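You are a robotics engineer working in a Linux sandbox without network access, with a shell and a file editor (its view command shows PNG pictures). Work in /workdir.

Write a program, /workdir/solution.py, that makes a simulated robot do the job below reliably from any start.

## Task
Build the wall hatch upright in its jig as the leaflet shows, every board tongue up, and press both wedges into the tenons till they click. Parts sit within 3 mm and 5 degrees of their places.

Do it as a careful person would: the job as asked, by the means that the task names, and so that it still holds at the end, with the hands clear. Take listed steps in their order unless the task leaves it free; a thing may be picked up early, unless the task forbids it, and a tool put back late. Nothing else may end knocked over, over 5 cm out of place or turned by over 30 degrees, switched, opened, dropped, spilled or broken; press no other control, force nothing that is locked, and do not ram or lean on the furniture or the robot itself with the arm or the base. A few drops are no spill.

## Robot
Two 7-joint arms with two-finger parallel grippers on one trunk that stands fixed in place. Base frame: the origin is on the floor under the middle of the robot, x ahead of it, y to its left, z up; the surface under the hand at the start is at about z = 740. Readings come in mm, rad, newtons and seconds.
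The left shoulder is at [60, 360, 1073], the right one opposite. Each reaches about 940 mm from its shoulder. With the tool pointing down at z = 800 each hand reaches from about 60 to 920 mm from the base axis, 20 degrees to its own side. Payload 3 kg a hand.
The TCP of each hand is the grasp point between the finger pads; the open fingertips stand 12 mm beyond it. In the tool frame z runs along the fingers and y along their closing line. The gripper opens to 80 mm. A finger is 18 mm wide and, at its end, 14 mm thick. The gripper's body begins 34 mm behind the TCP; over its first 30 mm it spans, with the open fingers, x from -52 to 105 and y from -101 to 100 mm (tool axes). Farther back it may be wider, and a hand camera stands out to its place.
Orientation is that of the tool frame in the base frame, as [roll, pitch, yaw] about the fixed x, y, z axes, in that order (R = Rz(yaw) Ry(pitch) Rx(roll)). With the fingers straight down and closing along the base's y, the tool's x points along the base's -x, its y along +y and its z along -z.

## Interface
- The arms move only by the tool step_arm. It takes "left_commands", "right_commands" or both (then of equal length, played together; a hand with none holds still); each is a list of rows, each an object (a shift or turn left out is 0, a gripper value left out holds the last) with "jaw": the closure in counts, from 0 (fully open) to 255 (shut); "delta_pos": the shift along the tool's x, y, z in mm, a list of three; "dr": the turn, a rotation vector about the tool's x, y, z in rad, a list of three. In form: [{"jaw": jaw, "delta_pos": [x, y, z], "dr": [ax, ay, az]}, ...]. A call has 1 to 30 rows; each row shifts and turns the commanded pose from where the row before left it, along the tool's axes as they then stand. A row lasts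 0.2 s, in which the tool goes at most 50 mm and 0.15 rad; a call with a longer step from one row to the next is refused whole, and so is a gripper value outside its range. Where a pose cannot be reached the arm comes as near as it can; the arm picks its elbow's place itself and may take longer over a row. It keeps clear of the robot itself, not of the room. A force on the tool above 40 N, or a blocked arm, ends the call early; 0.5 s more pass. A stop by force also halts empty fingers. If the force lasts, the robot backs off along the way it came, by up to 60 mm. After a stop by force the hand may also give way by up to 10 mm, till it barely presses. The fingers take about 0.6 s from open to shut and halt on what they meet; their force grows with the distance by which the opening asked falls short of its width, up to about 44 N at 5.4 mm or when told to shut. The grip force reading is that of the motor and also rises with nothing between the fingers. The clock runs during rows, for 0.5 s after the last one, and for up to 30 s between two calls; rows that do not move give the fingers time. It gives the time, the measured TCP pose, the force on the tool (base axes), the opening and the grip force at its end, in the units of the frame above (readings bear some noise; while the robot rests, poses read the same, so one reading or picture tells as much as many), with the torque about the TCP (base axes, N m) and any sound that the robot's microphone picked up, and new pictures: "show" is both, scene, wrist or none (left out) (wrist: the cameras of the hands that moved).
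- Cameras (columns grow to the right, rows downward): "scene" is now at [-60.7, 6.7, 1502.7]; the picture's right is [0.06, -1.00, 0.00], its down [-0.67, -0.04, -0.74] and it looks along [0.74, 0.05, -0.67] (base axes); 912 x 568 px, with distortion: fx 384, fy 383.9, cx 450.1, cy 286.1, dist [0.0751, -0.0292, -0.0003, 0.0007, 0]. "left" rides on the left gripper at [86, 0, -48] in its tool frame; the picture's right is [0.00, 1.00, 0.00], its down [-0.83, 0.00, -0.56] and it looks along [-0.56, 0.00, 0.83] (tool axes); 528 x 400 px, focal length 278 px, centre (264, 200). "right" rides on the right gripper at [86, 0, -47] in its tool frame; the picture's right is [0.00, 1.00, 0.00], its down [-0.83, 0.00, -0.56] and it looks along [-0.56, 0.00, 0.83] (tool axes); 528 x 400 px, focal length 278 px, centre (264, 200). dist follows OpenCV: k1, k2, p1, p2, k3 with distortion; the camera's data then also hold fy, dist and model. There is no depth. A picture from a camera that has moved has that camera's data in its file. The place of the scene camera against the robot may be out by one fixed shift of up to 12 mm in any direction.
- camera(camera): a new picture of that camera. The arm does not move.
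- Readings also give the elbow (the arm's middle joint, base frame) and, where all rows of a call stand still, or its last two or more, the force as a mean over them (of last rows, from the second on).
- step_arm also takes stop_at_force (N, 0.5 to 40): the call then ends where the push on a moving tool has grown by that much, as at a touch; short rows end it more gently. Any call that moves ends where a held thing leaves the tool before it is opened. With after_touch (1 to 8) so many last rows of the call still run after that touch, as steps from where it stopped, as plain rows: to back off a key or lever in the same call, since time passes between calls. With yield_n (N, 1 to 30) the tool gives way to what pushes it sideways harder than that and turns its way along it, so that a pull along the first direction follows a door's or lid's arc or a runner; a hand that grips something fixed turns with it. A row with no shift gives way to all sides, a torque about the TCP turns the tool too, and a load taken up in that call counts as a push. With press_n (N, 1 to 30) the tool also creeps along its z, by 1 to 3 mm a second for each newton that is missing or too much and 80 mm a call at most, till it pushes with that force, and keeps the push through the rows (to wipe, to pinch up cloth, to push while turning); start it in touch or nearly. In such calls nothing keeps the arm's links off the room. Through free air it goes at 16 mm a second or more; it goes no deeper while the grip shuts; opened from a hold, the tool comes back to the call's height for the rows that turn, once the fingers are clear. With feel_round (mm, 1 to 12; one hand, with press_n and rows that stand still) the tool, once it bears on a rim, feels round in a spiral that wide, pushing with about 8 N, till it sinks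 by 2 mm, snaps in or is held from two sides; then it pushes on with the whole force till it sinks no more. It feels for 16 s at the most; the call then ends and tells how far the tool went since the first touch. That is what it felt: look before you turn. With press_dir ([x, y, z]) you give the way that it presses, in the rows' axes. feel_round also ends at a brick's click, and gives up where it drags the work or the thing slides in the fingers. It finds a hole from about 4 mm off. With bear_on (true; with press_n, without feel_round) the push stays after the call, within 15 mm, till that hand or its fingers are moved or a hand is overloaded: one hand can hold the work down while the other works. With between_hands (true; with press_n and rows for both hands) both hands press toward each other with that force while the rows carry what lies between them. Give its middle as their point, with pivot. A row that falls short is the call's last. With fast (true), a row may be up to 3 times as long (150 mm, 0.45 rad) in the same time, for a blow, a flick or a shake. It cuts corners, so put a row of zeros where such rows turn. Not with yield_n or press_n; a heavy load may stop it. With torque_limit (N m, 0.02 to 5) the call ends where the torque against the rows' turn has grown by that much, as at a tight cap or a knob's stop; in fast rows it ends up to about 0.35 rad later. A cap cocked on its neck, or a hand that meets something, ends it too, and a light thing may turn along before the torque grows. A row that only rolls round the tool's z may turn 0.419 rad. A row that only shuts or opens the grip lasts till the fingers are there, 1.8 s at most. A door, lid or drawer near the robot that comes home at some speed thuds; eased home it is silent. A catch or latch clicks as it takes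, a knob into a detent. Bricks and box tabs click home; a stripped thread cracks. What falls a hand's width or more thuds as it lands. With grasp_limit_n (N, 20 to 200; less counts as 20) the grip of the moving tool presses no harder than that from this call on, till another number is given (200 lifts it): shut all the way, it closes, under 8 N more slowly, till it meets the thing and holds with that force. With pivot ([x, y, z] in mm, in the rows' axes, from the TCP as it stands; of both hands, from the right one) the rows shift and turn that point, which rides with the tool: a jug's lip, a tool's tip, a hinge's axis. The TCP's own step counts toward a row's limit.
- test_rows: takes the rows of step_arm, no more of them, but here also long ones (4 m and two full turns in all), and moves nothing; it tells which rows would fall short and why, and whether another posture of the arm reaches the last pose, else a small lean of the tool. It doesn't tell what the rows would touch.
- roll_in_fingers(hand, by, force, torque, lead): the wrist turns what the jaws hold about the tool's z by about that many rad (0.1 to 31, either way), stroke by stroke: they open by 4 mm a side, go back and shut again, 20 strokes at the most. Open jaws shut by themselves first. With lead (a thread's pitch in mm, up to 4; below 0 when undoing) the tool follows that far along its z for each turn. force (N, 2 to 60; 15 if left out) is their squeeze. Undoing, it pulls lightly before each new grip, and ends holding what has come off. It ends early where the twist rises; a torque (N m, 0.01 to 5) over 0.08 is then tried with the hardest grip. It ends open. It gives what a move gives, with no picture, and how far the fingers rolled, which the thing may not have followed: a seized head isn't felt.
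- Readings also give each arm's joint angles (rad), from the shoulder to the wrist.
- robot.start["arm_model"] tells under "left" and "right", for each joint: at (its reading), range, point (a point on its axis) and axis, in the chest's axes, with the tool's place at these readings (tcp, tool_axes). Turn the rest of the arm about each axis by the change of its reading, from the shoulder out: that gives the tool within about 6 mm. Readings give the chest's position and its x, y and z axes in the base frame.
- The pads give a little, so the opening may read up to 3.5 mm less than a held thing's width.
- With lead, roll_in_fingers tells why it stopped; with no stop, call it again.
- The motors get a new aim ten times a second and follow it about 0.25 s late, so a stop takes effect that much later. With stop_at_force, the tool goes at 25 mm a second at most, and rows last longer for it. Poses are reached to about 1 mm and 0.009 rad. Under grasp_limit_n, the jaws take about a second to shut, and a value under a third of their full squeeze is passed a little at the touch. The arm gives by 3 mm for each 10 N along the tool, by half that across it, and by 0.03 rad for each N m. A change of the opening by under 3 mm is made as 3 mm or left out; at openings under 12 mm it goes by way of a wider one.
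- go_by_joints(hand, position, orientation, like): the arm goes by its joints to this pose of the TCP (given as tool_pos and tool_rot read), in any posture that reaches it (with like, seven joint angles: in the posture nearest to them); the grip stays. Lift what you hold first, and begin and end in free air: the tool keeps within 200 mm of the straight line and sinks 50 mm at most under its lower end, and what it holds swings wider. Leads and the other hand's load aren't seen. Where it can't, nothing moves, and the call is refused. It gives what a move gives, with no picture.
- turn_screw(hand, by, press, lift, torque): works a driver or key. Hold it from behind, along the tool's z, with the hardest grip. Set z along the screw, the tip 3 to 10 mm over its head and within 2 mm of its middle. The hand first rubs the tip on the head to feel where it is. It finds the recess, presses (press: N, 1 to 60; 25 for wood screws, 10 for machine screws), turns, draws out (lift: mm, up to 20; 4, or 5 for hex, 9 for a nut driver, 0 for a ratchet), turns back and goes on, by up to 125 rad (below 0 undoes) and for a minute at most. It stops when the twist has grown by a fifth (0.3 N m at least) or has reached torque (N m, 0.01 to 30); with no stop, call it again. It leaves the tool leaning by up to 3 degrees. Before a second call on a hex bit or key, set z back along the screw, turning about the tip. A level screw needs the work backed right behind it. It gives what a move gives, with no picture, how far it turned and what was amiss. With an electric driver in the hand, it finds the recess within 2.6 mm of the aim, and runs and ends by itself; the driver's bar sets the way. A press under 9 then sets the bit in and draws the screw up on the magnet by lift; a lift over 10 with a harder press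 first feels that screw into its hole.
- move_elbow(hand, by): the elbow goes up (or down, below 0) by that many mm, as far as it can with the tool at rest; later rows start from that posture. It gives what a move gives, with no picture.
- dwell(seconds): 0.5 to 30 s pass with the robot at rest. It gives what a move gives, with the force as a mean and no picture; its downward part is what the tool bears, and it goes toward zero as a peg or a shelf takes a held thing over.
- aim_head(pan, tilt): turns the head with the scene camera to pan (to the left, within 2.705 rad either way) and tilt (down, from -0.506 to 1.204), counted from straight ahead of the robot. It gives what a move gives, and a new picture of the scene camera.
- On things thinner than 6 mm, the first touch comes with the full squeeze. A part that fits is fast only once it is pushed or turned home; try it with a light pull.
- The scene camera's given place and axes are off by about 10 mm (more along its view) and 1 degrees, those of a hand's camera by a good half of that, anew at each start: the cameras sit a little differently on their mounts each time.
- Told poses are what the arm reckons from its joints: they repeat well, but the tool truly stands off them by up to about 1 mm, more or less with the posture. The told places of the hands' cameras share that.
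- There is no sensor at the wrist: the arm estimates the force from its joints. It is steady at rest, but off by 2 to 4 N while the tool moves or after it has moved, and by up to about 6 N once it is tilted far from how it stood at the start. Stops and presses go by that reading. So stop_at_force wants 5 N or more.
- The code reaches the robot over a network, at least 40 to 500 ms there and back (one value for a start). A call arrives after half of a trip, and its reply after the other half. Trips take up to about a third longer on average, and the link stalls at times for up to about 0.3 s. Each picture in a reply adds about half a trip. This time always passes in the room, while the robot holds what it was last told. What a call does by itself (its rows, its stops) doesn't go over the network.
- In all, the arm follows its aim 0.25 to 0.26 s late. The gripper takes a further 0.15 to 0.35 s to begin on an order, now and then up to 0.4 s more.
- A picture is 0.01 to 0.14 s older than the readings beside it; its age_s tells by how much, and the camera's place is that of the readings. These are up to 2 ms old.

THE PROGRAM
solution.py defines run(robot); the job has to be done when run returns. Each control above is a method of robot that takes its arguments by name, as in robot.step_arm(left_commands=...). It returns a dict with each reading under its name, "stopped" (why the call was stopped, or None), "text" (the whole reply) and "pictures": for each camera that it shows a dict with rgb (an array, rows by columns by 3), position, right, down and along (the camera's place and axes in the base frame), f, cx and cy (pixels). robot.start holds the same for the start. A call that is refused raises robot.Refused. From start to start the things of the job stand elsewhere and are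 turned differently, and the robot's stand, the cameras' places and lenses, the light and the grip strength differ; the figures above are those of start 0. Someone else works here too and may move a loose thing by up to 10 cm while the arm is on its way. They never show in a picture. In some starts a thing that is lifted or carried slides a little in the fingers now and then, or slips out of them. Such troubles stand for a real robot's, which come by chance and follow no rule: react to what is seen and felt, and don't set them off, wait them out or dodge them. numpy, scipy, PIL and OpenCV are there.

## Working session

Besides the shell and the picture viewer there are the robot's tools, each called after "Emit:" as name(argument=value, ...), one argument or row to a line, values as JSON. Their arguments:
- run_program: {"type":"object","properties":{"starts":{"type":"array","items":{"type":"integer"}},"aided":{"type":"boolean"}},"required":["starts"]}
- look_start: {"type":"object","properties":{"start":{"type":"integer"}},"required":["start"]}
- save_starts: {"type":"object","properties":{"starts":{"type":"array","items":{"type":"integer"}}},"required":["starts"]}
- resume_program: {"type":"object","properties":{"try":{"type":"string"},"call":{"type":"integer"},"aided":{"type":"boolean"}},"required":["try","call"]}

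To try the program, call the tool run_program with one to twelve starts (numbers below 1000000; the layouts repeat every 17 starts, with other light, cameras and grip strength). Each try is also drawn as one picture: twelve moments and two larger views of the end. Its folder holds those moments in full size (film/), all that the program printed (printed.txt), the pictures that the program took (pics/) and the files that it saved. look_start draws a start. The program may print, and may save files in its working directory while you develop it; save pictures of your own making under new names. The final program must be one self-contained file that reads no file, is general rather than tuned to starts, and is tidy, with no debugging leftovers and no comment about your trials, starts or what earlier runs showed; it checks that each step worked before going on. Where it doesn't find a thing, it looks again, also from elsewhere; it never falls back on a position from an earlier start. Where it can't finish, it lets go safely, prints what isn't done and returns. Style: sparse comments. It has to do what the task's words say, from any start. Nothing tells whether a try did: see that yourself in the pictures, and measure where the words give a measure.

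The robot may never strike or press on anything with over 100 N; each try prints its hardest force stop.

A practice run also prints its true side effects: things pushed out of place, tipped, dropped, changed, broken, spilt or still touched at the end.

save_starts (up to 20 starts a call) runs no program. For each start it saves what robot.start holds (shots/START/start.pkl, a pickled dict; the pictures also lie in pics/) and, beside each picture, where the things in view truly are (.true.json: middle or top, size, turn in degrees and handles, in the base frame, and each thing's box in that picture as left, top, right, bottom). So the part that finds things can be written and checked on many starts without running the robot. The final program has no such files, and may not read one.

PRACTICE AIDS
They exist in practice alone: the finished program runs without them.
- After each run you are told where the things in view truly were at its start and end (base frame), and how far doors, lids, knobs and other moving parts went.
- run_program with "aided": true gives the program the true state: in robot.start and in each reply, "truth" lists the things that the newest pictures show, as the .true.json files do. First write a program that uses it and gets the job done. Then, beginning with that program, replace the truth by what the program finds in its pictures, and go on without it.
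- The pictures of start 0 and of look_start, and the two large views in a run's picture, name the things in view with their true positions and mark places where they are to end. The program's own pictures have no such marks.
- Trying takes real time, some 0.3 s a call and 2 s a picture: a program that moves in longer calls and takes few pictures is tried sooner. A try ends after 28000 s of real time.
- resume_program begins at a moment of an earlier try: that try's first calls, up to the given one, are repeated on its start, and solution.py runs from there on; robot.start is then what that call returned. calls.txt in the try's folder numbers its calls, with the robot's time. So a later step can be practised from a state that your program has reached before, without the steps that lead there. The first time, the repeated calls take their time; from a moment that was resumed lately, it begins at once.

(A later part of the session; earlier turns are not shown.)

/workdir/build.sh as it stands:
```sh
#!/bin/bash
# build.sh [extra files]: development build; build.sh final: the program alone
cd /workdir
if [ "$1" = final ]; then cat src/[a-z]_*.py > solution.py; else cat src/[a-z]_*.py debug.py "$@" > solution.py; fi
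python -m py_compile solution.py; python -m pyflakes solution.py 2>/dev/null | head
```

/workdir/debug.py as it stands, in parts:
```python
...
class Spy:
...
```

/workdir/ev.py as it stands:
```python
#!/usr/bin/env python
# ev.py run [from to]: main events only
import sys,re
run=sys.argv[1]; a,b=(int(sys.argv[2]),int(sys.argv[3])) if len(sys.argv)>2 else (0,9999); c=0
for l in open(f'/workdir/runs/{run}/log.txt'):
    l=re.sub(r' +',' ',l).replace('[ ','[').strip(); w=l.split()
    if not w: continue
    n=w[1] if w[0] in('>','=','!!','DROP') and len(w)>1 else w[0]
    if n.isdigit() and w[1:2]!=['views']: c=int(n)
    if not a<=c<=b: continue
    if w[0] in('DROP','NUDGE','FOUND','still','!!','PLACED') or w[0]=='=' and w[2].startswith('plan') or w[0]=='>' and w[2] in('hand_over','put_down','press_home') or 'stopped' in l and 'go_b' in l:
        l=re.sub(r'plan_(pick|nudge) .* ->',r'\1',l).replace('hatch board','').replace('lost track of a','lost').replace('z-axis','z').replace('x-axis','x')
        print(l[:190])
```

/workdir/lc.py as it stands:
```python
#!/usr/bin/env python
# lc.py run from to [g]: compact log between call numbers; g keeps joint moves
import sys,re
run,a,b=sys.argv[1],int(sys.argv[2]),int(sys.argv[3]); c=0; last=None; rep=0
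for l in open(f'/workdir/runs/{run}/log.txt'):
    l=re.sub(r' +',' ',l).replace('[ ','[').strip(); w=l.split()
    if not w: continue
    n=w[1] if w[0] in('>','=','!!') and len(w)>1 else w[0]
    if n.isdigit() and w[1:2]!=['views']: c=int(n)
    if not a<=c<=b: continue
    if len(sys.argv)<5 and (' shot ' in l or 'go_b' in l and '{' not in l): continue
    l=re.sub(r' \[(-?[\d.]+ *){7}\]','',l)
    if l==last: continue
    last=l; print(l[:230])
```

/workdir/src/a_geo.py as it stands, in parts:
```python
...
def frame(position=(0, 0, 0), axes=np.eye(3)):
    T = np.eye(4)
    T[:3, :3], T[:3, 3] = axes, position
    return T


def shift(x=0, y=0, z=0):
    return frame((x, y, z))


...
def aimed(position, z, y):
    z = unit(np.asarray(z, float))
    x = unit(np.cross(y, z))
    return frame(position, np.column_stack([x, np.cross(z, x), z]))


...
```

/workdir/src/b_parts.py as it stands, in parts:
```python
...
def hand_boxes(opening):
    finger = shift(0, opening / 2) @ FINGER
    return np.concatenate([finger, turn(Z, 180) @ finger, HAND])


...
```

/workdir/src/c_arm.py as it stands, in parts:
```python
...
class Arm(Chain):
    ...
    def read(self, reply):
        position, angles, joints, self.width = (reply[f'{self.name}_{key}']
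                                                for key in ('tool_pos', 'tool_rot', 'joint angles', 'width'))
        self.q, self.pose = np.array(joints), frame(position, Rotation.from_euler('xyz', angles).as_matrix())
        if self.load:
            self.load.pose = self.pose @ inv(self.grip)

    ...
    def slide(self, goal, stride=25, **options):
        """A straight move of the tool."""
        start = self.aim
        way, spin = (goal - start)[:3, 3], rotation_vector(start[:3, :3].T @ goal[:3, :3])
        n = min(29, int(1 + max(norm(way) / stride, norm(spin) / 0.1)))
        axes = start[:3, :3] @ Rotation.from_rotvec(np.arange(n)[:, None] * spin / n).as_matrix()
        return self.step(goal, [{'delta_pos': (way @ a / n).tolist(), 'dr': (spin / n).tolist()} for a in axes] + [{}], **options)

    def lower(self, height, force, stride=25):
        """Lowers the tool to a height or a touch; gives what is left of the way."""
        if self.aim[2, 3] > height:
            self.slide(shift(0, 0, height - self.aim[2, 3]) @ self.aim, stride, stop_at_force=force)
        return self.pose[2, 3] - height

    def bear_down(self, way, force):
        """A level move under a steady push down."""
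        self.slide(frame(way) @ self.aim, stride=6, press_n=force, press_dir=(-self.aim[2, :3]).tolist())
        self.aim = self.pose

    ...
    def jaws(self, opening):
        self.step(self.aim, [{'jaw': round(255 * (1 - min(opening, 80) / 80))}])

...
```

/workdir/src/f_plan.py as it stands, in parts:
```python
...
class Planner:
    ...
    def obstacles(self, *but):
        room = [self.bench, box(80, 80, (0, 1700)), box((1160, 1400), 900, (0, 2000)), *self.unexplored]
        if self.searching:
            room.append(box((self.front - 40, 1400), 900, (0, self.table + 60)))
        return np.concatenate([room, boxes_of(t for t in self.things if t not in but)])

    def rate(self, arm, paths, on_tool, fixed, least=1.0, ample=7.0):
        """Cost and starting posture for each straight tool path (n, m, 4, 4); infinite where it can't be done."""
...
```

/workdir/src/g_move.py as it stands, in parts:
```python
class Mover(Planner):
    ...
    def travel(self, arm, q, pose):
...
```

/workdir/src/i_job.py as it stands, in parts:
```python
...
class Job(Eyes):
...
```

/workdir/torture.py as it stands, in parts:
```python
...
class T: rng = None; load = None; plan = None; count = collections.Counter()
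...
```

Emit:
run_program(
  starts=[14,15,16,18,19,21,22,25],
  aided=true,
)

```text
start 14: the program ran to its end; ended at 1647 s after 743 calls; force stops 0; side effects: none; picture: runs/024_start14/film.png
truly, at the start (base frame, mm): tongued rail middle [762.0, 212.0, 760.0], turned -6.0 degrees; grooved rail middle [726.0, 425.0, 757.0], turned -1.0 degrees; grooved stile middle [766.0, 284.0, 753.0], turned -88.0 degrees; grooved stile middle [814.0, 367.0, 753.0], turned -90.0 degrees; pale hatch board middle [645.0, -305.0, 769.0], turned -90.0 degrees; pale hatch board middle [695.0, -305.0, 769.0], turned -90.0 degrees; pale hatch board middle [795.0, -305.0, 769.0], turned -90.0 degrees; pale hatch board middle [845.0, -305.0, 769.0], turned -90.0 degrees; slotted hatch board middle [745.0, -305.0, 769.0], turned -90.0 degrees; pale hatch board middle [895.0, -305.0, 769.0], turned -90.0 degrees; tenon wedge middle [660.0, 25.0, 765.0], turned -90.0 degrees; tenon wedge middle [660.0, -25.0, 765.0], turned -90.0 degrees
truly, at the end (base frame, mm): tongued rail middle [785.0, -1.0, 772.0], turned -90.0 degrees; grooved rail middle [785.0, -1.0, 1020.0], turned -90.0 degrees; grooved stile middle [785.0, 111.0, 896.0], turned -90.0 degrees; grooved stile middle [785.0, -113.0, 896.0], turned 90.0 degrees; pale hatch board middle [785.0, -1.0, 843.0], turned 90.0 degrees; pale hatch board middle [785.0, 0.0, 807.0], turned 90.0 degrees; pale hatch board middle [785.0, 0.0, 879.0], turned 90.0 degrees; pale hatch board middle [785.0, -1.0, 915.0], turned -90.0 degrees; slotted hatch board middle [785.0, 0.0, 951.0], turned 90.0 degrees; pale hatch board middle [785.0, -1.0, 987.0], turned -90.0 degrees; tenon wedge middle [785.0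, -117.0, 1036.0], turned 89.0 degrees; tenon wedge middle [785.0, 115.0, 1036.0], turned 89.0 degrees
The hatch is built and both wedges have clicked.
calls 728 clock 1646.5 cpu 261 443:DROP; 443:insert:lost grooved rail; 528:DROP; 528:insert:lost wedge; 555:DROP; 555:insert:lost wedge; 629:DROP; 629:insert:lost wedge; 662:hand_over:no way to pass the wedge to the othe; 663:hand_over:no way to pass the wedge to the othe; 664:hand_over:no way to pass the wedge to the othe; 665:hand_over:no way to pass the wedge to the othe; 665:DROP; 665:put_down:lost wedge

start 15: the program ran to its end; ended at 1445 s after 781 calls; force stops 2, the hardest at 52 N; side effects: none; picture: runs/024_start15/film.png
truly, at the start (base frame, mm): tongued rail middle [742.0, 217.0, 760.0], turned 3.0 degrees; grooved rail middle [751.0, 427.0, 757.0], turned 15.0 degrees; grooved stile middle [764.0, 282.0, 753.0], turned -90.0 degrees; grooved stile middle [764.0, 345.0, 753.0], turned -90.0 degrees; pale hatch board middle [645.0, -305.0, 769.0], turned -90.0 degrees; pale hatch board middle [695.0, -305.0, 769.0], turned -90.0 degrees; pale hatch board middle [795.0, -305.0, 769.0], turned -90.0 degrees; pale hatch board middle [845.0, -305.0, 769.0], turned -90.0 degrees; slotted hatch board middle [745.0, -305.0, 769.0], turned -90.0 degrees; pale hatch board middle [895.0, -305.0, 769.0], turned -90.0 degrees; tenon wedge middle [660.0, 25.0, 765.0], turned -90.0 degrees; tenon wedge middle [660.0, -25.0, 765.0], turned -90.0 degrees
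truly, at the end (base frame, mm): tongued rail middle [785.0, 0.0, 772.0], turned -90.0 degrees; grooved rail middle [785.0, 0.0, 1020.0], turned -90.0 degrees; grooved stile middle [785.0, -112.0, 896.0], turned 90.0 degrees; grooved stile middle [785.0, 112.0, 897.0], turned -90.0 degrees; pale hatch board middle [785.0, 0.0, 843.0], turned 90.0 degrees; pale hatch board middle [785.0, 0.0, 807.0], turned 90.0 degrees; pale hatch board middle [785.0, 0.0, 879.0], turned 90.0 degrees; pale hatch board middle [785.0, 0.0, 915.0], turned -90.0 degrees; slotted hatch board middle [785.0, -1.0, 951.0], turned 90.0 degrees; pale hatch board middle [785.0, 0.0, 987.0], turned -90.0 degrees; tenon wedge middle [785.0, -116.0, 1036.0], turned -90.0 degrees; tenon wedge middle [785.0, 116.0, 1036.0], turned -91.0 degrees
The hatch is built and both wedges have clicked.
calls 771 clock 1444.7 cpu 321 496:DROP; 496:insert:lost wedge; 525:DROP; 525:insert:lost wedge; 559:drag; 604:drag; 631:push; 649:drag; 710:DROP; 710:insert:lost wedge

start 16: the program ran to its end; ended at 1161 s after 649 calls; force stops 0; side effects: none; picture: runs/024_start16/film.png
truly, at the start (base frame, mm): tongued rail middle [814.0, 227.0, 760.0], turned 0.0 degrees; grooved rail middle [773.0, 451.0, 757.0], turned 9.0 degrees; grooved stile middle [805.0, 285.0, 753.0], turned -88.0 degrees; grooved stile middle [797.0, 353.0, 753.0], turned -91.0 degrees; pale hatch board middle [645.0, -305.0, 769.0], turned -90.0 degrees; pale hatch board middle [695.0, -305.0, 769.0], turned -90.0 degrees; pale hatch board middle [795.0, -305.0, 769.0], turned -90.0 degrees; pale hatch board middle [845.0, -305.0, 769.0], turned -90.0 degrees; slotted hatch board middle [745.0, -305.0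, 769.0], turned -90.0 degrees; pale hatch board middle [895.0, -305.0, 769.0], turned -90.0 degrees; tenon wedge middle [660.0, 25.0, 765.0], turned -90.0 degrees; tenon wedge middle [660.0, -25.0, 765.0], turned -90.0 degrees
truly, at the end (base frame, mm): tongued rail middle [785.0, 0.0, 772.0], turned -90.0 degrees; grooved rail middle [785.0, 0.0, 1020.0], turned -90.0 degrees; grooved stile middle [785.0, 112.0, 896.0], turned -90.0 degrees; grooved stile middle [785.0, -112.0, 896.0], turned 90.0 degrees; pale hatch board middle [785.0, -1.0, 843.0], turned 90.0 degrees; pale hatch board middle [785.0, 0.0, 807.0], turned 90.0 degrees; pale hatch board middle [785.0, -1.0, 879.0], turned 90.0 degrees; pale hatch board middle [785.0, 0.0, 915.0], turned -90.0 degrees; slotted hatch board middle [785.0, 0.0, 951.0], turned 90.0 degrees; pale hatch board middle [785.0, 0.0, 987.0], turned -90.0 degrees; tenon wedge middle [785.0, 116.0, 1036.0], turned 90.0 degrees; tenon wedge middle [785.0, -116.0, 1036.0], turned -90.0 degrees
The hatch is built and both wedges have clicked.
calls 642 clock 1161.2 cpu 230 262:DROP; 262:insert:lost pale board; 483:DROP; 483:insert:lost wedge; 553:DROP; 553:insert:lost wedge; 571:push

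start 18: the program ran to its end; ended at 1199 s after 683 calls; force stops 0; side effects: none; picture: runs/024_start18/film.png
truly, at the start (base frame, mm): tongued rail middle [824.0, 213.0, 760.0], turned -3.0 degrees; grooved rail middle [827.0, 440.0, 757.0], turned -16.0 degrees; grooved stile middle [752.0, 277.0, 753.0], turned -90.0 degrees; grooved stile middle [781.0, 338.0, 753.0], turned -86.0 degrees; pale hatch board middle [645.0, -305.0, 769.0], turned -90.0 degrees; pale hatch board middle [695.0, -305.0, 769.0], turned -90.0 degrees; pale hatch board middle [795.0, -305.0, 769.0], turned -90.0 degrees; pale hatch board middle [845.0, -305.0, 769.0], turned -90.0 degrees; slotted hatch board middle [745.0, -305.0, 769.0], turned -90.0 degrees; pale hatch board middle [895.0, -305.0, 769.0], turned -90.0 degrees; tenon wedge middle [660.0, 25.0, 765.0], turned -90.0 degrees; tenon wedge middle [660.0, -25.0, 765.0], turned -90.0 degrees
truly, at the end (base frame, mm): tongued rail middle [785.0, 0.0, 772.0], turned -90.0 degrees; grooved rail middle [785.0, 0.0, 1020.0], turned -90.0 degrees; grooved stile middle [785.0, 112.0, 896.0], turned -90.0 degrees; grooved stile middle [785.0, -112.0, 896.0], turned 90.0 degrees; pale hatch board middle [785.0, 0.0, 843.0], turned 90.0 degrees; pale hatch board middle [785.0, -1.0, 807.0], turned 90.0 degrees; pale hatch board middle [785.0, 0.0, 879.0], turned 90.0 degrees; pale hatch board middle [785.0, 1.0, 915.0], turned -90.0 degrees; slotted hatch board middle [785.0, 1.0, 951.0], turned 90.0 degrees; pale hatch board middle [785.0, 0.0, 987.0], turned -90.0 degrees; tenon wedge middle [785.0, -116.0, 1036.0], turned -90.0 degrees; tenon wedge middle [785.0, 116.0, 1036.0], turned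 -90.0 degrees
The hatch is built and both wedges have clicked.
calls 676 clock 1198.5 cpu 241 456:DROP; 456:insert:lost wedge; 539:DROP; 539:insert:lost wedge; 586:FLIP; 588:hand_over:no way to pass the wedge to the othe; 590:hand_over:no way to pass the wedge to the othe; 592:hand_over:no way to pass the wedge to the othe; 635:feel wedge; 656:feel wedge

start 19: the program ran to its end; ended at 1352 s after 696 calls; force stops 0; side effects: none; picture: runs/024_start19/film.png
truly, at the start (base frame, mm): tongued rail middle [792.0, 208.0, 760.0], turned -3.0 degrees; grooved rail middle [812.0, 453.0, 757.0], turned 14.0 degrees; grooved stile middle [785.0, 274.0, 753.0], turned -90.0 degrees; grooved stile middle [832.0, 360.0, 753.0], turned -85.0 degrees; pale hatch board middle [645.0, -305.0, 769.0], turned -90.0 degrees; pale hatch board middle [695.0, -305.0, 769.0], turned -90.0 degrees; pale hatch board middle [795.0, -305.0, 769.0], turned -90.0 degrees; pale hatch board middle [845.0, -305.0, 769.0], turned -90.0 degrees; slotted hatch board middle [745.0, -305.0, 769.0], turned -90.0 degrees; pale hatch board middle [895.0, -305.0, 769.0], turned -90.0 degrees; tenon wedge middle [660.0, 25.0, 765.0], turned -90.0 degrees; tenon wedge middle [660.0, -25.0, 765.0], turned -90.0 degrees
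truly, at the end (base frame, mm): tongued rail middle [785.0, -1.0, 772.0], turned -90.0 degrees; grooved rail middle [785.0, -1.0, 1020.0], turned -90.0 degrees; grooved stile middle [785.0, -113.0, 896.0], turned 90.0 degrees; grooved stile middle [785.0, 111.0, 896.0], turned -90.0 degrees; pale hatch board middle [785.0, -1.0, 843.0], turned 90.0 degrees; pale hatch board middle [785.0, -1.0, 807.0], turned 90.0 degrees; pale hatch board middle [785.0, -1.0, 879.0], turned 90.0 degrees; pale hatch board middle [785.0, -1.0, 915.0], turned -90.0 degrees; slotted hatch board middle [785.0, -1.0, 951.0], turned 90.0 degrees; pale hatch board middle [785.0, 0.0, 987.0], turned -90.0 degrees; tenon wedge middle [785.0, 115.0, 1036.0], turned 90.0 degrees; tenon wedge middle [785.0, -117.0, 1036.0], turned -90.0 degrees
The hatch is built and both wedges have clicked.
calls 687 clock 1351.8 cpu 249 103:DROP; 103:insert:lost stile; 137:feel stile; 440:check_pick:lost pale board; 545:DROP; 545:insert:lost wedge; 627:DROP; 627:insert:lost wedge

start 21: the program ran to its end; ended at 1122 s after 637 calls; force stops 0; side effects: none; picture: runs/024_start21/film.png
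truly, at the start (base frame, mm): tongued rail middle [738.0, 192.0, 760.0], turned 14.0 degrees; grooved rail middle [758.0, 421.0, 757.0], turned 9.0 degrees; grooved stile middle [748.0, 279.0, 753.0], turned -87.0 degrees; grooved stile middle [778.0, 352.0, 753.0], turned -90.0 degrees; pale hatch board middle [645.0, -305.0, 769.0], turned -90.0 degrees; pale hatch board middle [695.0, -305.0, 769.0], turned -90.0 degrees; pale hatch board middle [795.0, -305.0, 769.0], turned -90.0 degrees; pale hatch board middle [845.0, -305.0, 769.0], turned -90.0 degrees; slotted hatch board middle [745.0, -305.0, 769.0], turned -90.0 degrees; pale hatch board middle [895.0, -305.0, 769.0], turned -90.0 degrees; tenon wedge middle [660.0, 25.0, 765.0], turned -90.0 degrees; tenon wedge middle [660.0, -25.0, 765.0], turned -90.0 degrees
truly, at the end (base frame, mm): tongued rail middle [785.0, 0.0, 772.0], turned -90.0 degrees; grooved rail middle [785.0, 0.0, 1020.0], turned -90.0 degrees; grooved stile middle [785.0, 112.0, 897.0], turned -90.0 degrees; grooved stile middle [785.0, -112.0, 896.0], turned 90.0 degrees; pale hatch board middle [785.0, 0.0, 843.0], turned 90.0 degrees; pale hatch board middle [785.0, 0.0, 807.0], turned 90.0 degrees; pale hatch board middle [785.0, -1.0, 879.0], turned 90.0 degrees; pale hatch board middle [785.0, 0.0, 915.0], turned -90.0 degrees; slotted hatch board middle [785.0, 0.0, 951.0], turned 90.0 degrees; pale hatch board middle [785.0, 0.0, 987.0], turned -90.0 degrees; tenon wedge middle [785.0, 116.0, 1036.0], turned -90.0 degrees; tenon wedge middle [785.0, -116.0, 1036.0], turned -90.0 degrees
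The hatch is built and both wedges have clicked.
calls 628 clock 1122.0 cpu 223 133:DROP; 133:hand_over:lost stile; 509:DROP; 509:insert:lost wedge; 579:DROP; 579:insert:lost wedge

start 22: the program ran to its end; ended at 1207 s after 610 calls; force stops 0; side effects: none; picture: runs/024_start22/film.png
truly, at the start (base frame, mm): tongued rail middle [794.0, 198.0, 760.0], turned 2.0 degrees; grooved rail middle [735.0, 428.0, 757.0], turned 13.0 degrees; grooved stile middle [780.0, 265.0, 753.0], turned -92.0 degrees; grooved stile middle [780.0, 324.0, 753.0], turned -91.0 degrees; pale hatch board middle [645.0, -305.0, 769.0], turned -90.0 degrees; pale hatch board middle [695.0, -305.0, 769.0], turned -90.0 degrees; pale hatch board middle [795.0, -305.0, 769.0], turned -90.0 degrees; pale hatch board middle [845.0, -305.0, 769.0], turned -90.0 degrees; slotted hatch board middle [745.0, -305.0, 769.0], turned -90.0 degrees; pale hatch board middle [895.0, -305.0, 769.0], turned -90.0 degrees; tenon wedge middle [660.0, 25.0, 765.0], turned -90.0 degrees; tenon wedge middle [660.0, -25.0, 765.0], turned -90.0 degrees
truly, at the end (base frame, mm): tongued rail middle [785.0, 0.0, 772.0], turned -90.0 degrees; grooved rail middle [785.0, 0.0, 1020.0], turned -90.0 degrees; grooved stile middle [785.0, -112.0, 896.0], turned 90.0 degrees; grooved stile middle [785.0, 112.0, 896.0], turned -90.0 degrees; pale hatch board middle [785.0, 0.0, 843.0], turned 90.0 degrees; pale hatch board middle [785.0, 0.0, 807.0], turned 90.0 degrees; pale hatch board middle [785.0, 0.0, 879.0], turned 90.0 degrees; pale hatch board middle [785.0, 0.0, 915.0], turned -90.0 degrees; slotted hatch board middle [785.0, 1.0, 951.0], turned 90.0 degrees; pale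 hatch board middle [786.0, 0.0, 987.0], turned -90.0 degrees; tenon wedge middle [785.0, -116.0, 1036.0], turned 90.0 degrees; tenon wedge middle [785.0, 116.0, 1036.0], turned -91.0 degrees
The hatch is built and both wedges have clicked.
calls 603 clock 1207.3 cpu 215 474:DROP; 474:insert:lost wedge; 534:DROP; 534:insert:lost wedge

start 25: the program ran to its end; ended at 1164 s after 654 calls; force stops 0; side effects: none; picture: runs/024_start25/film.png
truly, at the start (base frame, mm): tongued rail middle [787.0, 197.0, 760.0], turned 1.0 degrees; grooved rail middle [809.0, 436.0, 757.0], turned 7.0 degrees; grooved stile middle [791.0, 263.0, 753.0], turned -84.0 degrees; grooved stile middle [778.0, 352.0, 753.0], turned -85.0 degrees; pale hatch board middle [645.0, -305.0, 769.0], turned -90.0 degrees; pale hatch board middle [695.0, -305.0, 769.0], turned -90.0 degrees; pale hatch board middle [795.0, -305.0, 769.0], turned -90.0 degrees; pale hatch board middle [845.0, -305.0, 769.0], turned -90.0 degrees; slotted hatch board middle [745.0, -305.0, 769.0], turned -90.0 degrees; pale hatch board middle [895.0, -305.0, 769.0], turned -90.0 degrees; tenon wedge middle [660.0, 25.0, 765.0], turned -90.0 degrees; tenon wedge middle [660.0, -25.0, 765.0], turned -90.0 degrees
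truly, at the end (base frame, mm): tongued rail middle [785.0, -1.0, 772.0], turned -90.0 degrees; grooved rail middle [785.0, -1.0, 1020.0], turned -90.0 degrees; grooved stile middle [785.0, -113.0, 896.0], turned 90.0 degrees; grooved stile middle [785.0, 111.0, 896.0], turned -90.0 degrees; pale hatch board middle [785.0, -1.0, 807.0], turned 90.0 degrees; pale hatch board middle [785.0, 0.0, 879.0], turned 90.0 degrees; pale hatch board middle [785.0, 0.0, 843.0], turned 90.0 degrees; pale hatch board middle [785.0, -1.0, 915.0], turned -90.0 degrees; slotted hatch board middle [785.0, -1.0, 951.0], turned 90.0 degrees; pale hatch board middle [785.0, -1.0, 987.0], turned -90.0 degrees; tenon wedge middle [785.0, 115.0, 1036.0], turned -90.0 degrees; tenon wedge middle [785.0, -117.0, 1036.0], turned -91.0 degrees
The hatch is built and both wedges have clicked.
calls 645 clock 1163.9 cpu 244 134:DROP; 134:hand_over:lost stile; 508:DROP; 508:insert:lost wedge; 571:push
```

```bash
cd /workdir; ./ev.py 024_start15 525 720 | cut -c1-200; grep -n "passed its limit\|blocked" runs/024_start15/log.txt | cut -c1-400; echo; ./ev.py 024_start18 539 700 | cut -c1-200; echo; ./ev.py 024_start14 629 700 | cut -c1-200; grep -h "NUDGE" -A40 runs/024_start{16,25}/log.txt | grep "NUDGE\|FOUND" | cut -c1-200
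```

```text
DROP 525 wedge[645.1 98.1 896.1]
!! 525 insert Lost lost wedge
still missing ['wedge'] [('tenon wedge', [742.0, 7.0, 755.0], 89.0, 85), ('leaflet', [1051.0, 430.0, 873.0], -96.0, 0)]
FOUND wedge[742. 6.7 754. ] span [-0.02 -0.99 0.13] up [0. -0.99 0.13] ('tenon wedge', [742.0, 7.0, 755.0], 89.0, 85)
= 559 pick None
= 559 nudge [wedge[742. 6.7 754. ] [658.7 161.1 751.6] [right . .] True]
NUDGE True from [742. 7. 754.] [-0.02 -0.99 0.13] press [732. 6. 769.] [0.17 -0.01 -0.98] way [-84. 136. 0.] to [658. 142. 754.] [-0.02 -0.99 0.13]
still missing ['wedge'] [('tenon wedge', [741.0, 8.0, 755.0], 89.0, 85), ('leaflet', [1051.0, 430.0, 873.0], -96.0, 0)]
FOUND wedge[741.3 7.6 755.1] span [0.05 0.97 -0.26] up [0. -0.97 -0.26] ('tenon wedge', [741.0, 8.0, 755.0], 89.0, 85)
= 604 pick None
= 604 pick None
= 604 nudge [wedge[741.3 7.6 755.1] [644.3 -107.6 760. ] [right . .] True]
NUDGE True from [741. 8. 755.] [0.05 0.97 -0.26] press [743. 8. 775.] [0.5 0.03 -0.87] way [-96. -97. 0.] to [645. -89. 755.] [0.05 0.97 -0.26]
FOUND wedge[723.5 -2.3 746.8] span [0.15 -0.99 0. ] up [1. 0. 0.] ('tenon wedge', [723.0, -2.0, 747.0], -171.0, 90)
= 631 pick None
= 631 nudge [wedge[723.5 -2.3 746.8] [720.7 -156.6 746.8] [right . .] False]
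NUDGE False from [724. -2. 747.] [0.15 -0.99 0. ] press [722. 34. 755.] [0.17 -0. -0.98] way [0. -179. 0.] to [724. -175. 747.] [0.15 -0.99 0. ]
FOUND wedge[726.3 -171.2 746.9] span [0.77 -0.64 0. ] up [-1. -0. 0.] ('tenon wedge', [726.0, -171.0, 747.0], -129.0, 90)
= 649 pick None
= 649 pick None
= 649 nudge [wedge[726.3 -171.2 746.9] [680.1 -159. 746.8] [right . .] True]
NUDGE True from [726. -171. 747.] [0.77 -0.64 0. ] press [728. -171. 766.] [0. 0. -1.] way [-32. 0. 0.] to [695. -171. 747.] [0.77 -0.64 0. ]
FOUND wedge[701.9 -168.4 746.9] span [0.8 -0.59 -0.03] up [-1. -0. -0.03] ('tenon wedge', [702.0, -168.0, 747.0], -127.0, 90)
= 665 pick [wedge[661.3 -26.4 765.1] left 2 0 ..5]
PLACED left wedge [0. 0. 0. 0. 0. 0.] cpu 305
= 693 pick [wedge[701.9 -168.4 746.9] left 129 7 ..5]
DROP 710 wedge[687.9 -152.6 792.8]
!! 710 insert Lost lost wedge
915:      564 1038.9 r step [704.4, 50.5, 754.2] w 4.1 [-0.5, -1.3, -0.2] [ 0.57  1.06  0.01  1.28 -0.19  0.67  0.79] {'stops so far': '1, the hardest at 40 N', 'stopped in row 12 (right hand)': 'the force on the tool passed its limit at 40 N (the readings are from after the stop); the commanded pose is now the measured one'}
984:      609 1139.4 r step [686.0, -57.2, 765.0] w 9.6 [3.9, -0.9, 0.8] [ 0.74  0.86 -0.33  1.86 -0.38  0.    0.94] {'stops so far': '2, the hardest at 52 N', 'stopped in row 18 (right hand)': 'the force on the tool passed its limit at 52 N (the readings are from after the stop); the commanded pose is now the measured one'}

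DROP 539 wedge[655.5 23.1 818.2]
!! 539 insert Lost lost wedge
FOUND wedge[655.3 23.7 762.9] span [0. -0.97 -0.26] up [0. -0.97 -0.26] ('tenon wedge', [655.0, 23.0, 763.0], -90.0, 85)
= 560 pick [wedge[655.3 23.7 762.9] right 106 0 ..5]
> 588 hand_over right [right wedge]
!! 588 hand_over Trouble no way to pass the wedge to the other hand
> 590 hand_over right [right wedge]
!! 590 hand_over Trouble no way to pass the wedge to the other hand
> 592 hand_over right [right wedge]
!! 592 hand_over Trouble no way to pass the wedge to the other hand
> 592 put_down right
FOUND wedge[708.2 -495.2 742.3] span [0.19 0.98 0.09] up [-0. 1. 0.09] ('tenon wedge', [709.0, -495.0, 743.0], -101.0, 85)
= 609 pick [wedge[708.2 -495.2 742.3] right 23 0 ..5]
> 667 press_home wedge[785.2 -116.2 1037.1] [0. 0. 0.] 1.0
PLACED right wedge [0.2 -0.2 1. -0.5 0.2 0.1] cpu 241

DROP 629 wedge[618.2 146.9 1051.1]
!! 629 insert Lost lost wedge
FOUND wedge[701.1 139. 743.4] span [0.99 -0.03 0.16] up [-0. 0.99 0.16] ('tenon wedge', [701.0, 139.0, 743.0], -1.0, 85)
= 651 pick [wedge[701.1 139. 743.4] right 32 0 ..5]
> 662 hand_over right [right wedge]
!! 662 hand_over Trouble no way to pass the wedge to the other hand
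> 663 hand_over right [right wedge]
!! 663 hand_over Trouble no way to pass the wedge to the other hand
> 664 hand_over right [right wedge]
!! 664 hand_over Trouble no way to pass the wedge to the other hand
> 665 hand_over right [right wedge]
!! 665 hand_over Trouble no way to pass the wedge to the other hand
> 665 put_down right
DROP 665 wedge[710.4 157.9 856.1]
!! 665 put_down Lost lost wedge
FOUND wedge[665.2 143.9 742.6] span [0.55 -0.83 0.09] up [-0. 1. 0.09] ('tenon wedge', [665.0, 144.0, 743.0], -57.0, 85)
= 687 pick [wedge[665.2 143.9 742.6] right 28 0 ..5]
  NUDGE False from [686.  30. 760.] [ 0.67 -0.07 -0.74] press [686.   7. 756.] [ 0. -0. -1.] way [  0. 174.   0.] to [686. 197. 760.] [ 0.67 -0.07 -0.74]
  FOUND wedge[682.4 200.8 744.2] span [1.   0.02 0.09] up [-0.12 -0.99  0.09] ('tenon wedge', [684.0, 200.0, 743.0], -180.0, 85)
  NUDGE False from [703.  -3. 742.] [0.98 0.19 0.08] press [716.  27. 756.] [ 0.16 -0.06 -0.98] way [-10. -27.   0.] to [695. -24. 742.] [0.98 0.19 0.08]
```

```bash
cd /workdir && ./lc.py 024_start18 565 680 | grep -v "^[0-9] views" | cut -c1-200
```

```text
565 988.2 r step [655.4, 11.0, 828.1] w 22.4 [0.1, -0.7, -0.9]
566 991.2 r step [655.0, 10.6, 773.7] w 22.4 [0.5, 0.3, 0.5]
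567 992.4 r step [655.0, 10.6, 773.6] w 12.1 [0.6, 0.4, 0.9]
568 994.1 r step [655.1, 10.4, 828.5] w 12.1 [1.0, -0.4, -0.9]
> 568 measure right [] {}
in hand change wedge[654.8 22.4 819.2] 2.1s
truth tenon wedge [655.0, 24.0, 819.0] -123.0 86
> 573 insert right right wedge . [0. 0. 0.] 6
> 576 measure right [[stile[784.7 -112.3 894.5] grooved rail[784.8 -0.3 1020. ]] 0.8] {}
in hand change wedge[784.6 -116.4 1073.6] 4.6s
truth tenon wedge [784.0, -116.0, 1073.0] -88.0 169
> 586 measure right [] {}
in hand change wedge[784.6 -116. 1073.5] 0.1s
truth tenon wedge [784.0, -116.0, 1073.0] -88.0 169
> 588 hand_over right [right wedge]
!! 588 hand_over Trouble no way to pass the wedge to the other hand
> 588 measure right [] {}
in hand change wedge[784.6 -115.9 1073.5] 0.1s
truth tenon wedge [784.0, -116.0, 1073.0] -88.0 169
> 590 hand_over right [right wedge]
!! 590 hand_over Trouble no way to pass the wedge to the other hand
> 590 measure right [] {}
in hand change wedge[784.6 -115.9 1073.5] 0.1s
truth tenon wedge [784.0, -116.0, 1073.0] -88.0 169
> 592 hand_over right [right wedge]
!! 592 hand_over Trouble no way to pass the wedge to the other hand
> 592 put_down right
596 1045.0 r step [706.4, -505.5, 758.0] w 12.1 [0.9, -0.8, 3.6]
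= 596 lower right 757.2 8 2 -> 0.8
597 1046.3 r step [706.2, -505.6, 756.7] w 21.1 [0.8, -0.1, 1.6]
598 1047.7 r step [706.2, -505.6, 816.6] w 21.1 [1.8, -0.6, -0.9]
> 598 search [right wedge]
> 598 look_round 330
600 1050.5 r step [686.9, -528.5, 974.8] w 79.9 [1.5, -1.1, 0.3]
FOUND wedge[708.2 -495.2 742.3] span up ('tenon wedge', [709.0, -495.0, 743.0], -101.0, 85)
= 609 plan_pick [wedge[708.2 -495.2 742.3]] [right wedge] 1.0 -> [wedge[708.2 -495.2 742.3] right 23 0 ..5]
> 609 grasp wedge[708.2 -495.2 742.3] right 23 0 . 9
611 1069.8 r step [710.2, -486.3, 809.2] w 22.4 [1.1, -1.5, -0.8]
> 611 check_pick right wedge[708.2 -495.2 742.3]
613 1070.9 r step [710.2, -486.3, 809.2] w 22.4 [1.0, -1.6, -0.6]
614 1074.1 r step [710.6, -486.2, 754.3] w 22.4 [1.0, -0.4, 1.9]
615 1075.1 r step [710.6, -486.1, 754.3] w 12.3 [1.1, -0.5, 1.9]
616 1076.9 r step [710.0, -486.3, 809.5] w 12.3 [0.9, -1.4, -1.8]
> 616 measure right [] {}
in hand change wedge[708.5 -494.8 799.1] 1.0s
truth tenon wedge [709.0, -495.0, 798.0] -104.0 84
> 622 insert right right wedge . [0. 0. 0.] 6
> 624 measure right [[stile[785.2 -112.3 894.6] grooved rail[785. -0.5 1020. ]] 0.8] {}
in hand change wedge[786. -115.2 1073.9] 4.7s
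truth tenon wedge [786.0, -115.0, 1073.0] -90.0 0
633 1103.4 r step [786.3, -126.4, 1083.5] w 12.3 [0.2, -2.4, 1.0]
634 1104.8 r step [786.3, -126.1, 1069.9] w 12.3 [1.3, -3.1, 1.6]
635 1106.0 r step [786.1, -126.0, 1066.4] w 12.3 [0.8, -4.1, 1.7] {'stopped in row 1 (right hand)': "the force on the tool changed by as much as was asked; the commanded pose now lies on the row's lin
= 635 lower right 1053.9 9 -> 12.5
636 1123.2 r step [786.5, -123.9, 1066.2] w 12.3 [-0.1, -5.6, 9.1] {'the right tool went since the first touch': [0.0, 2.3, 0.1]}
637 1124.4 r step [786.7, -124.6, 1066.1] w 12.3 [1.9, -4.2, 3.2] {'stopped in row 1 (right hand)': "the force on the tool changed by as much as was asked; the commanded pose now lies on the row's lin
= 637 lower right 1053.9 9 -> 12.2
= 637 enter right right wedge 1045.9 6 -> False
638 1125.4 r step [786.0, -123.2, 1069.1] w 12.3 [1.1, -3.8, -0.9]
639 1126.3 r step [785.0, -125.5, 1083.7] w 12.3 [1.5, -3.2, -0.6]
> 639 measure right [] {}
in hand change wedge[784.9 -115.9 1074.1] 0.1s
truth tenon wedge [785.0, -116.0, 1074.0] -90.0 0
> 641 insert right right wedge . [0. 0. 0.] 6
> 644 measure right [[stile[785.3 -112.4 894.6] grooved rail[785.2 -0.6 1019.8]] 0.8] {}
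in hand change wedge[786.6 -116.3 1074. ] 2.7s
truth tenon wedge [786.0, -116.0, 1074.0] -90.0 0
654 1147.3 r step [786.3, -125.4, 1083.9] w 12.3 [1.5, -3.5, 1.2]
655 1148.7 r step [786.1, -125.3, 1070.0] w 12.3 [0.6, -3.9, 1.4]
656 1149.9 r step [786.0, -125.1, 1066.1] w 12.3 [0.5, -3.1, 2.3] {'stopped in row 1 (right hand)': "the force on the tool changed by as much as was asked; the commanded pose now lies on the row's lin
= 656 lower right 1053.9 9 -> 12.2
657 1167.1 r step [785.5, -122.1, 1062.0] w 12.3 [0.4, -3.7, 1.4] {'the right tool went since the first touch': [-0.4, 3.4, -4.0]}
658 1168.2 r step [785.5, -121.9, 1053.7] w 12.3 [0.6, -3.6, 1.5]
= 658 lower right 1053.9 9 -> -0.2
> 658 measure right [[stile[785.3 -112.5 894.5] grooved rail[785.4 -0.5 1019.8]]] {'stay': True}
in hand change wedge[786.1 -113.1 1043.1] 0.2s
truth tenon wedge [786.0, -112.0, 1044.0] -91.0 1
661 1169.6 r step [785.5, -122.0, 1051.9] w 12.3 [0.1, -2.7, 1.3]
= 661 lower right 1051.9 16 -> -0.0
= 661 enter right right wedge 1045.9 6 -> True
662 1170.8 r step [785.5, -122.0, 1052.0] w 24.2 [0.9, -3.2, 1.9]
663 1172.0 r step [785.2, -166.7, 1057.2] w 24.2 [0.8, -3.1, 1.3]
> 663 confirm right wedge wedge[785.7 -114.8 1036.2] left
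> 663 locate_seated wedge[785.7 -114.8 1036.2] [stile[785.3 -111.2 894.6] grooved rail[785.7 0.8 1019.8]] left 1
> 664 locate_seated wedge[785.6 -115.8 1037. ] [stile[785.3 -111.8 894.6] grooved rail[785.8 0.2 1019.7]] left 2
> 667 press_home wedge[785.2 -116.2 1037.1] [0. 0. 0.] 1.0
668 1178.5 r step [785.2, -166.3, 1057.2] w 0.0 [1.3, -3.4, 1.3]
673 1193.4 r step [788.1, -114.7, 1067.9] w 0.0 [0.0, -1.2, 16.8] {'heard': 'snap'}
= 673 lower right 1056.7 30 2 -> 11.2
674 1194.8 r step [787.6, -115.1, 1124.9] w 0.0 [0.9, -0.2, -1.4]
PLACED right wedge cpu 241
The hatch is built and both wedges have clicked.
> 674 let_go
calls 676 clock 1198.5 cpu 241 456:DROP; 456:insert:lost wedge; 539:DROP; 539:insert:lost wedge; 586:FLIP; 588:hand_over:no way to pass the wedge to the othe; 590:hand_over:no way to pass the wedge to
```

```bash
cd /workdir && python - <<'E'
def sub(f,a,b):
    f='src/'+f; s=open(f).read(); assert s.count(a)==1,(f,a,s.count(a)); open(f,'w').write(s.replace(a,b))
sub('c_arm.py','''        self.slide(frame(way) @ self.aim, stride=6, press_n=force, press_dir=(-self.aim[2, :3]).tolist())
''','''        self.slide(frame(way) @ self.aim, 6, press_n=force, press_dir=(-self.aim[2, :3]).tolist(), stop_at_force=22)
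''')
E
cat > exp8.py <<'E'

def run(robot):
    J = Job(Spy(robot)); arm = J.arms[0]; J.searching = False; J.unexplored = []
    def go(T):
        c, q = J.rate(arm, T[None, None], hand_boxes(0), J.obstacles()); J.travel(arm, q[0], T)
    arm.jaws(0)
    go(aimed((762, 212, 850), -Z, Y))
    arm.lower(760, 9, 2); arm.bear_down(-X * 110, 8); arm.slide(shift(0, 0, 80) @ arm.aim)
    go(aimed((660, 130, 830), -Z, Y))
    arm.lower(740, 9, 2); arm.bear_down(-Y * 200, 8); arm.slide(shift(0, 0, 80) @ arm.aim)
E
./build.sh exp8.py
```

```text
(no output)
```

Emit:
run_program(
  starts=[14],
  aided=true,
)

```text
start 14: the program ran to its end; ended at 29 s after 10 calls; force stops 0; side effects: none; picture: runs/025_start14/film.png
truly, at the start (base frame, mm): tongued rail middle [762.0, 212.0, 760.0], turned -6.0 degrees; grooved rail middle [726.0, 425.0, 757.0], turned -1.0 degrees; grooved stile middle [766.0, 284.0, 753.0], turned -88.0 degrees; grooved stile middle [814.0, 367.0, 753.0], turned -90.0 degrees; pale hatch board middle [645.0, -305.0, 769.0], turned -90.0 degrees; pale hatch board middle [695.0, -305.0, 769.0], turned -90.0 degrees; pale hatch board middle [795.0, -305.0, 769.0], turned -90.0 degrees; pale hatch board middle [845.0, -305.0, 769.0], turned -90.0 degrees; slotted hatch board middle [745.0, -305.0, 769.0], turned -90.0 degrees; pale hatch board middle [895.0, -305.0, 769.0], turned -90.0 degrees; tenon wedge middle [660.0, 25.0, 765.0], turned -90.0 degrees; tenon wedge middle [660.0, -25.0, 765.0], turned -90.0 degrees
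truly, at the end (base frame, mm): tongued rail middle [756.0, 211.0, 760.0], turned -6.0 degrees; grooved rail middle [726.0, 425.0, 757.0], turned -1.0 degrees; grooved stile middle [766.0, 284.0, 753.0], turned -88.0 degrees; grooved stile middle [814.0, 367.0, 753.0], turned -90.0 degrees; pale hatch board middle [645.0, -305.0, 769.0], turned -90.0 degrees; pale hatch board middle [695.0, -305.0, 769.0], turned -90.0 degrees; pale hatch board middle [795.0, -305.0, 769.0], turned -90.0 degrees; pale hatch board middle [845.0, -305.0, 769.0], turned -90.0 degrees; slotted hatch board middle [745.0, -305.0, 769.0], turned -90.0 degrees; pale hatch board middle [895.0, -305.0, 769.0], turned -90.0 degrees; tenon wedge middle [660.0, 25.0, 765.0], turned -90.0 degrees; tenon wedge middle [660.0, -25.0, 765.0], turned -90.0 degrees
```

```bash
cd /workdir && sed 's/  */ /g' runs/025_start14/log.txt | cut -c1-400
```

```text
 1 2.0 l step [507.2, 239.5, 1025.2] w 0.0 [0.3, -0.2, 0.0] [ 0.15 -0.2 0.11 2.42 0.03 0.92 0.24] 
 2 4.1 l go_b [653.5, 217.5, 970.7] w 0.0 [-0.2, 1.2, 1.3] [0.19 0.29 0.04 1.95 0.03 0.9 0.21] 
 3 6.0 l go_b [761.6, 211.6, 850.6] w 0.0 [0.1, 0.3, 0.4] [ 0.23 0.78 -0.03 1.49 0.03 0.87 0.19] 
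 4 11.3 l step [762.4, 211.7, 791.9] w 0.0 [0.0, 0.4, 0.4] [ 0.23 0.89 -0.03 1.46 0.04 0.79 0.19] {'stopped in row 21 (left hand)': "the force on the tool changed by as much as was asked; the commanded pose now lies on the row's line, as far along as the tool got"}
= 4 lower left 760 9 2 -> 31.9
 5 13.1 l step [750.6, 211.8, 791.7] w 0.0 [0.5, -0.8, 1.3] [ 0.24 0.85 -0.03 1.53 0.03 0.75 0.19] {'stopped in row 4 (left hand)': "the force on the tool changed by as much as was asked; the commanded pose now lies on the row's line, as far along as the tool got"}
 6 15.1 l step [750.7, 212.1, 871.6] w 0.0 [0.7, 0.0, 0.0] [ 0.24 0.71 -0.03 1.56 0.03 0.87 0.19] 
 7 16.7 l go_b [659.8, 129.6, 830.3] w 0.0 [0.6, 0.6, 0.6] [ 0.38 0.61 -0.02 1.85 0.01 0.68 0.36] 
 8 23.2 l step [659.9, 129.7, 752.3] w 0.0 [0.8, 1.3, 0.4] [ 0.38 0.78 -0.01 1.8 0.01 0.56 0.36] {'stopped in row 28 (left hand)': "the force on the tool changed by as much as was asked; the commanded pose now lies on the row's line, as far along as the tool got"}
= 8 lower left 740 9 2 -> 12.3
 9 27.1 l step [660.1, 73.2, 752.3] w 0.0 [-0.2, 3.7, 1.3] [ 0.46 0.83 -0.01 1.7 0. 0.62 0.45] {'stopped in row 11 (left hand)': "the force on the tool changed by as much as was asked; the commanded pose now lies on the row's line, as far along as the tool got"}
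 10 29.1 l step [660.2, 72.6, 831.5] w 0.0 [0.0, 0.2, 0.4] [ 0.46 0.67 -0.01 1.74 0. 0.74 0.45] 
```

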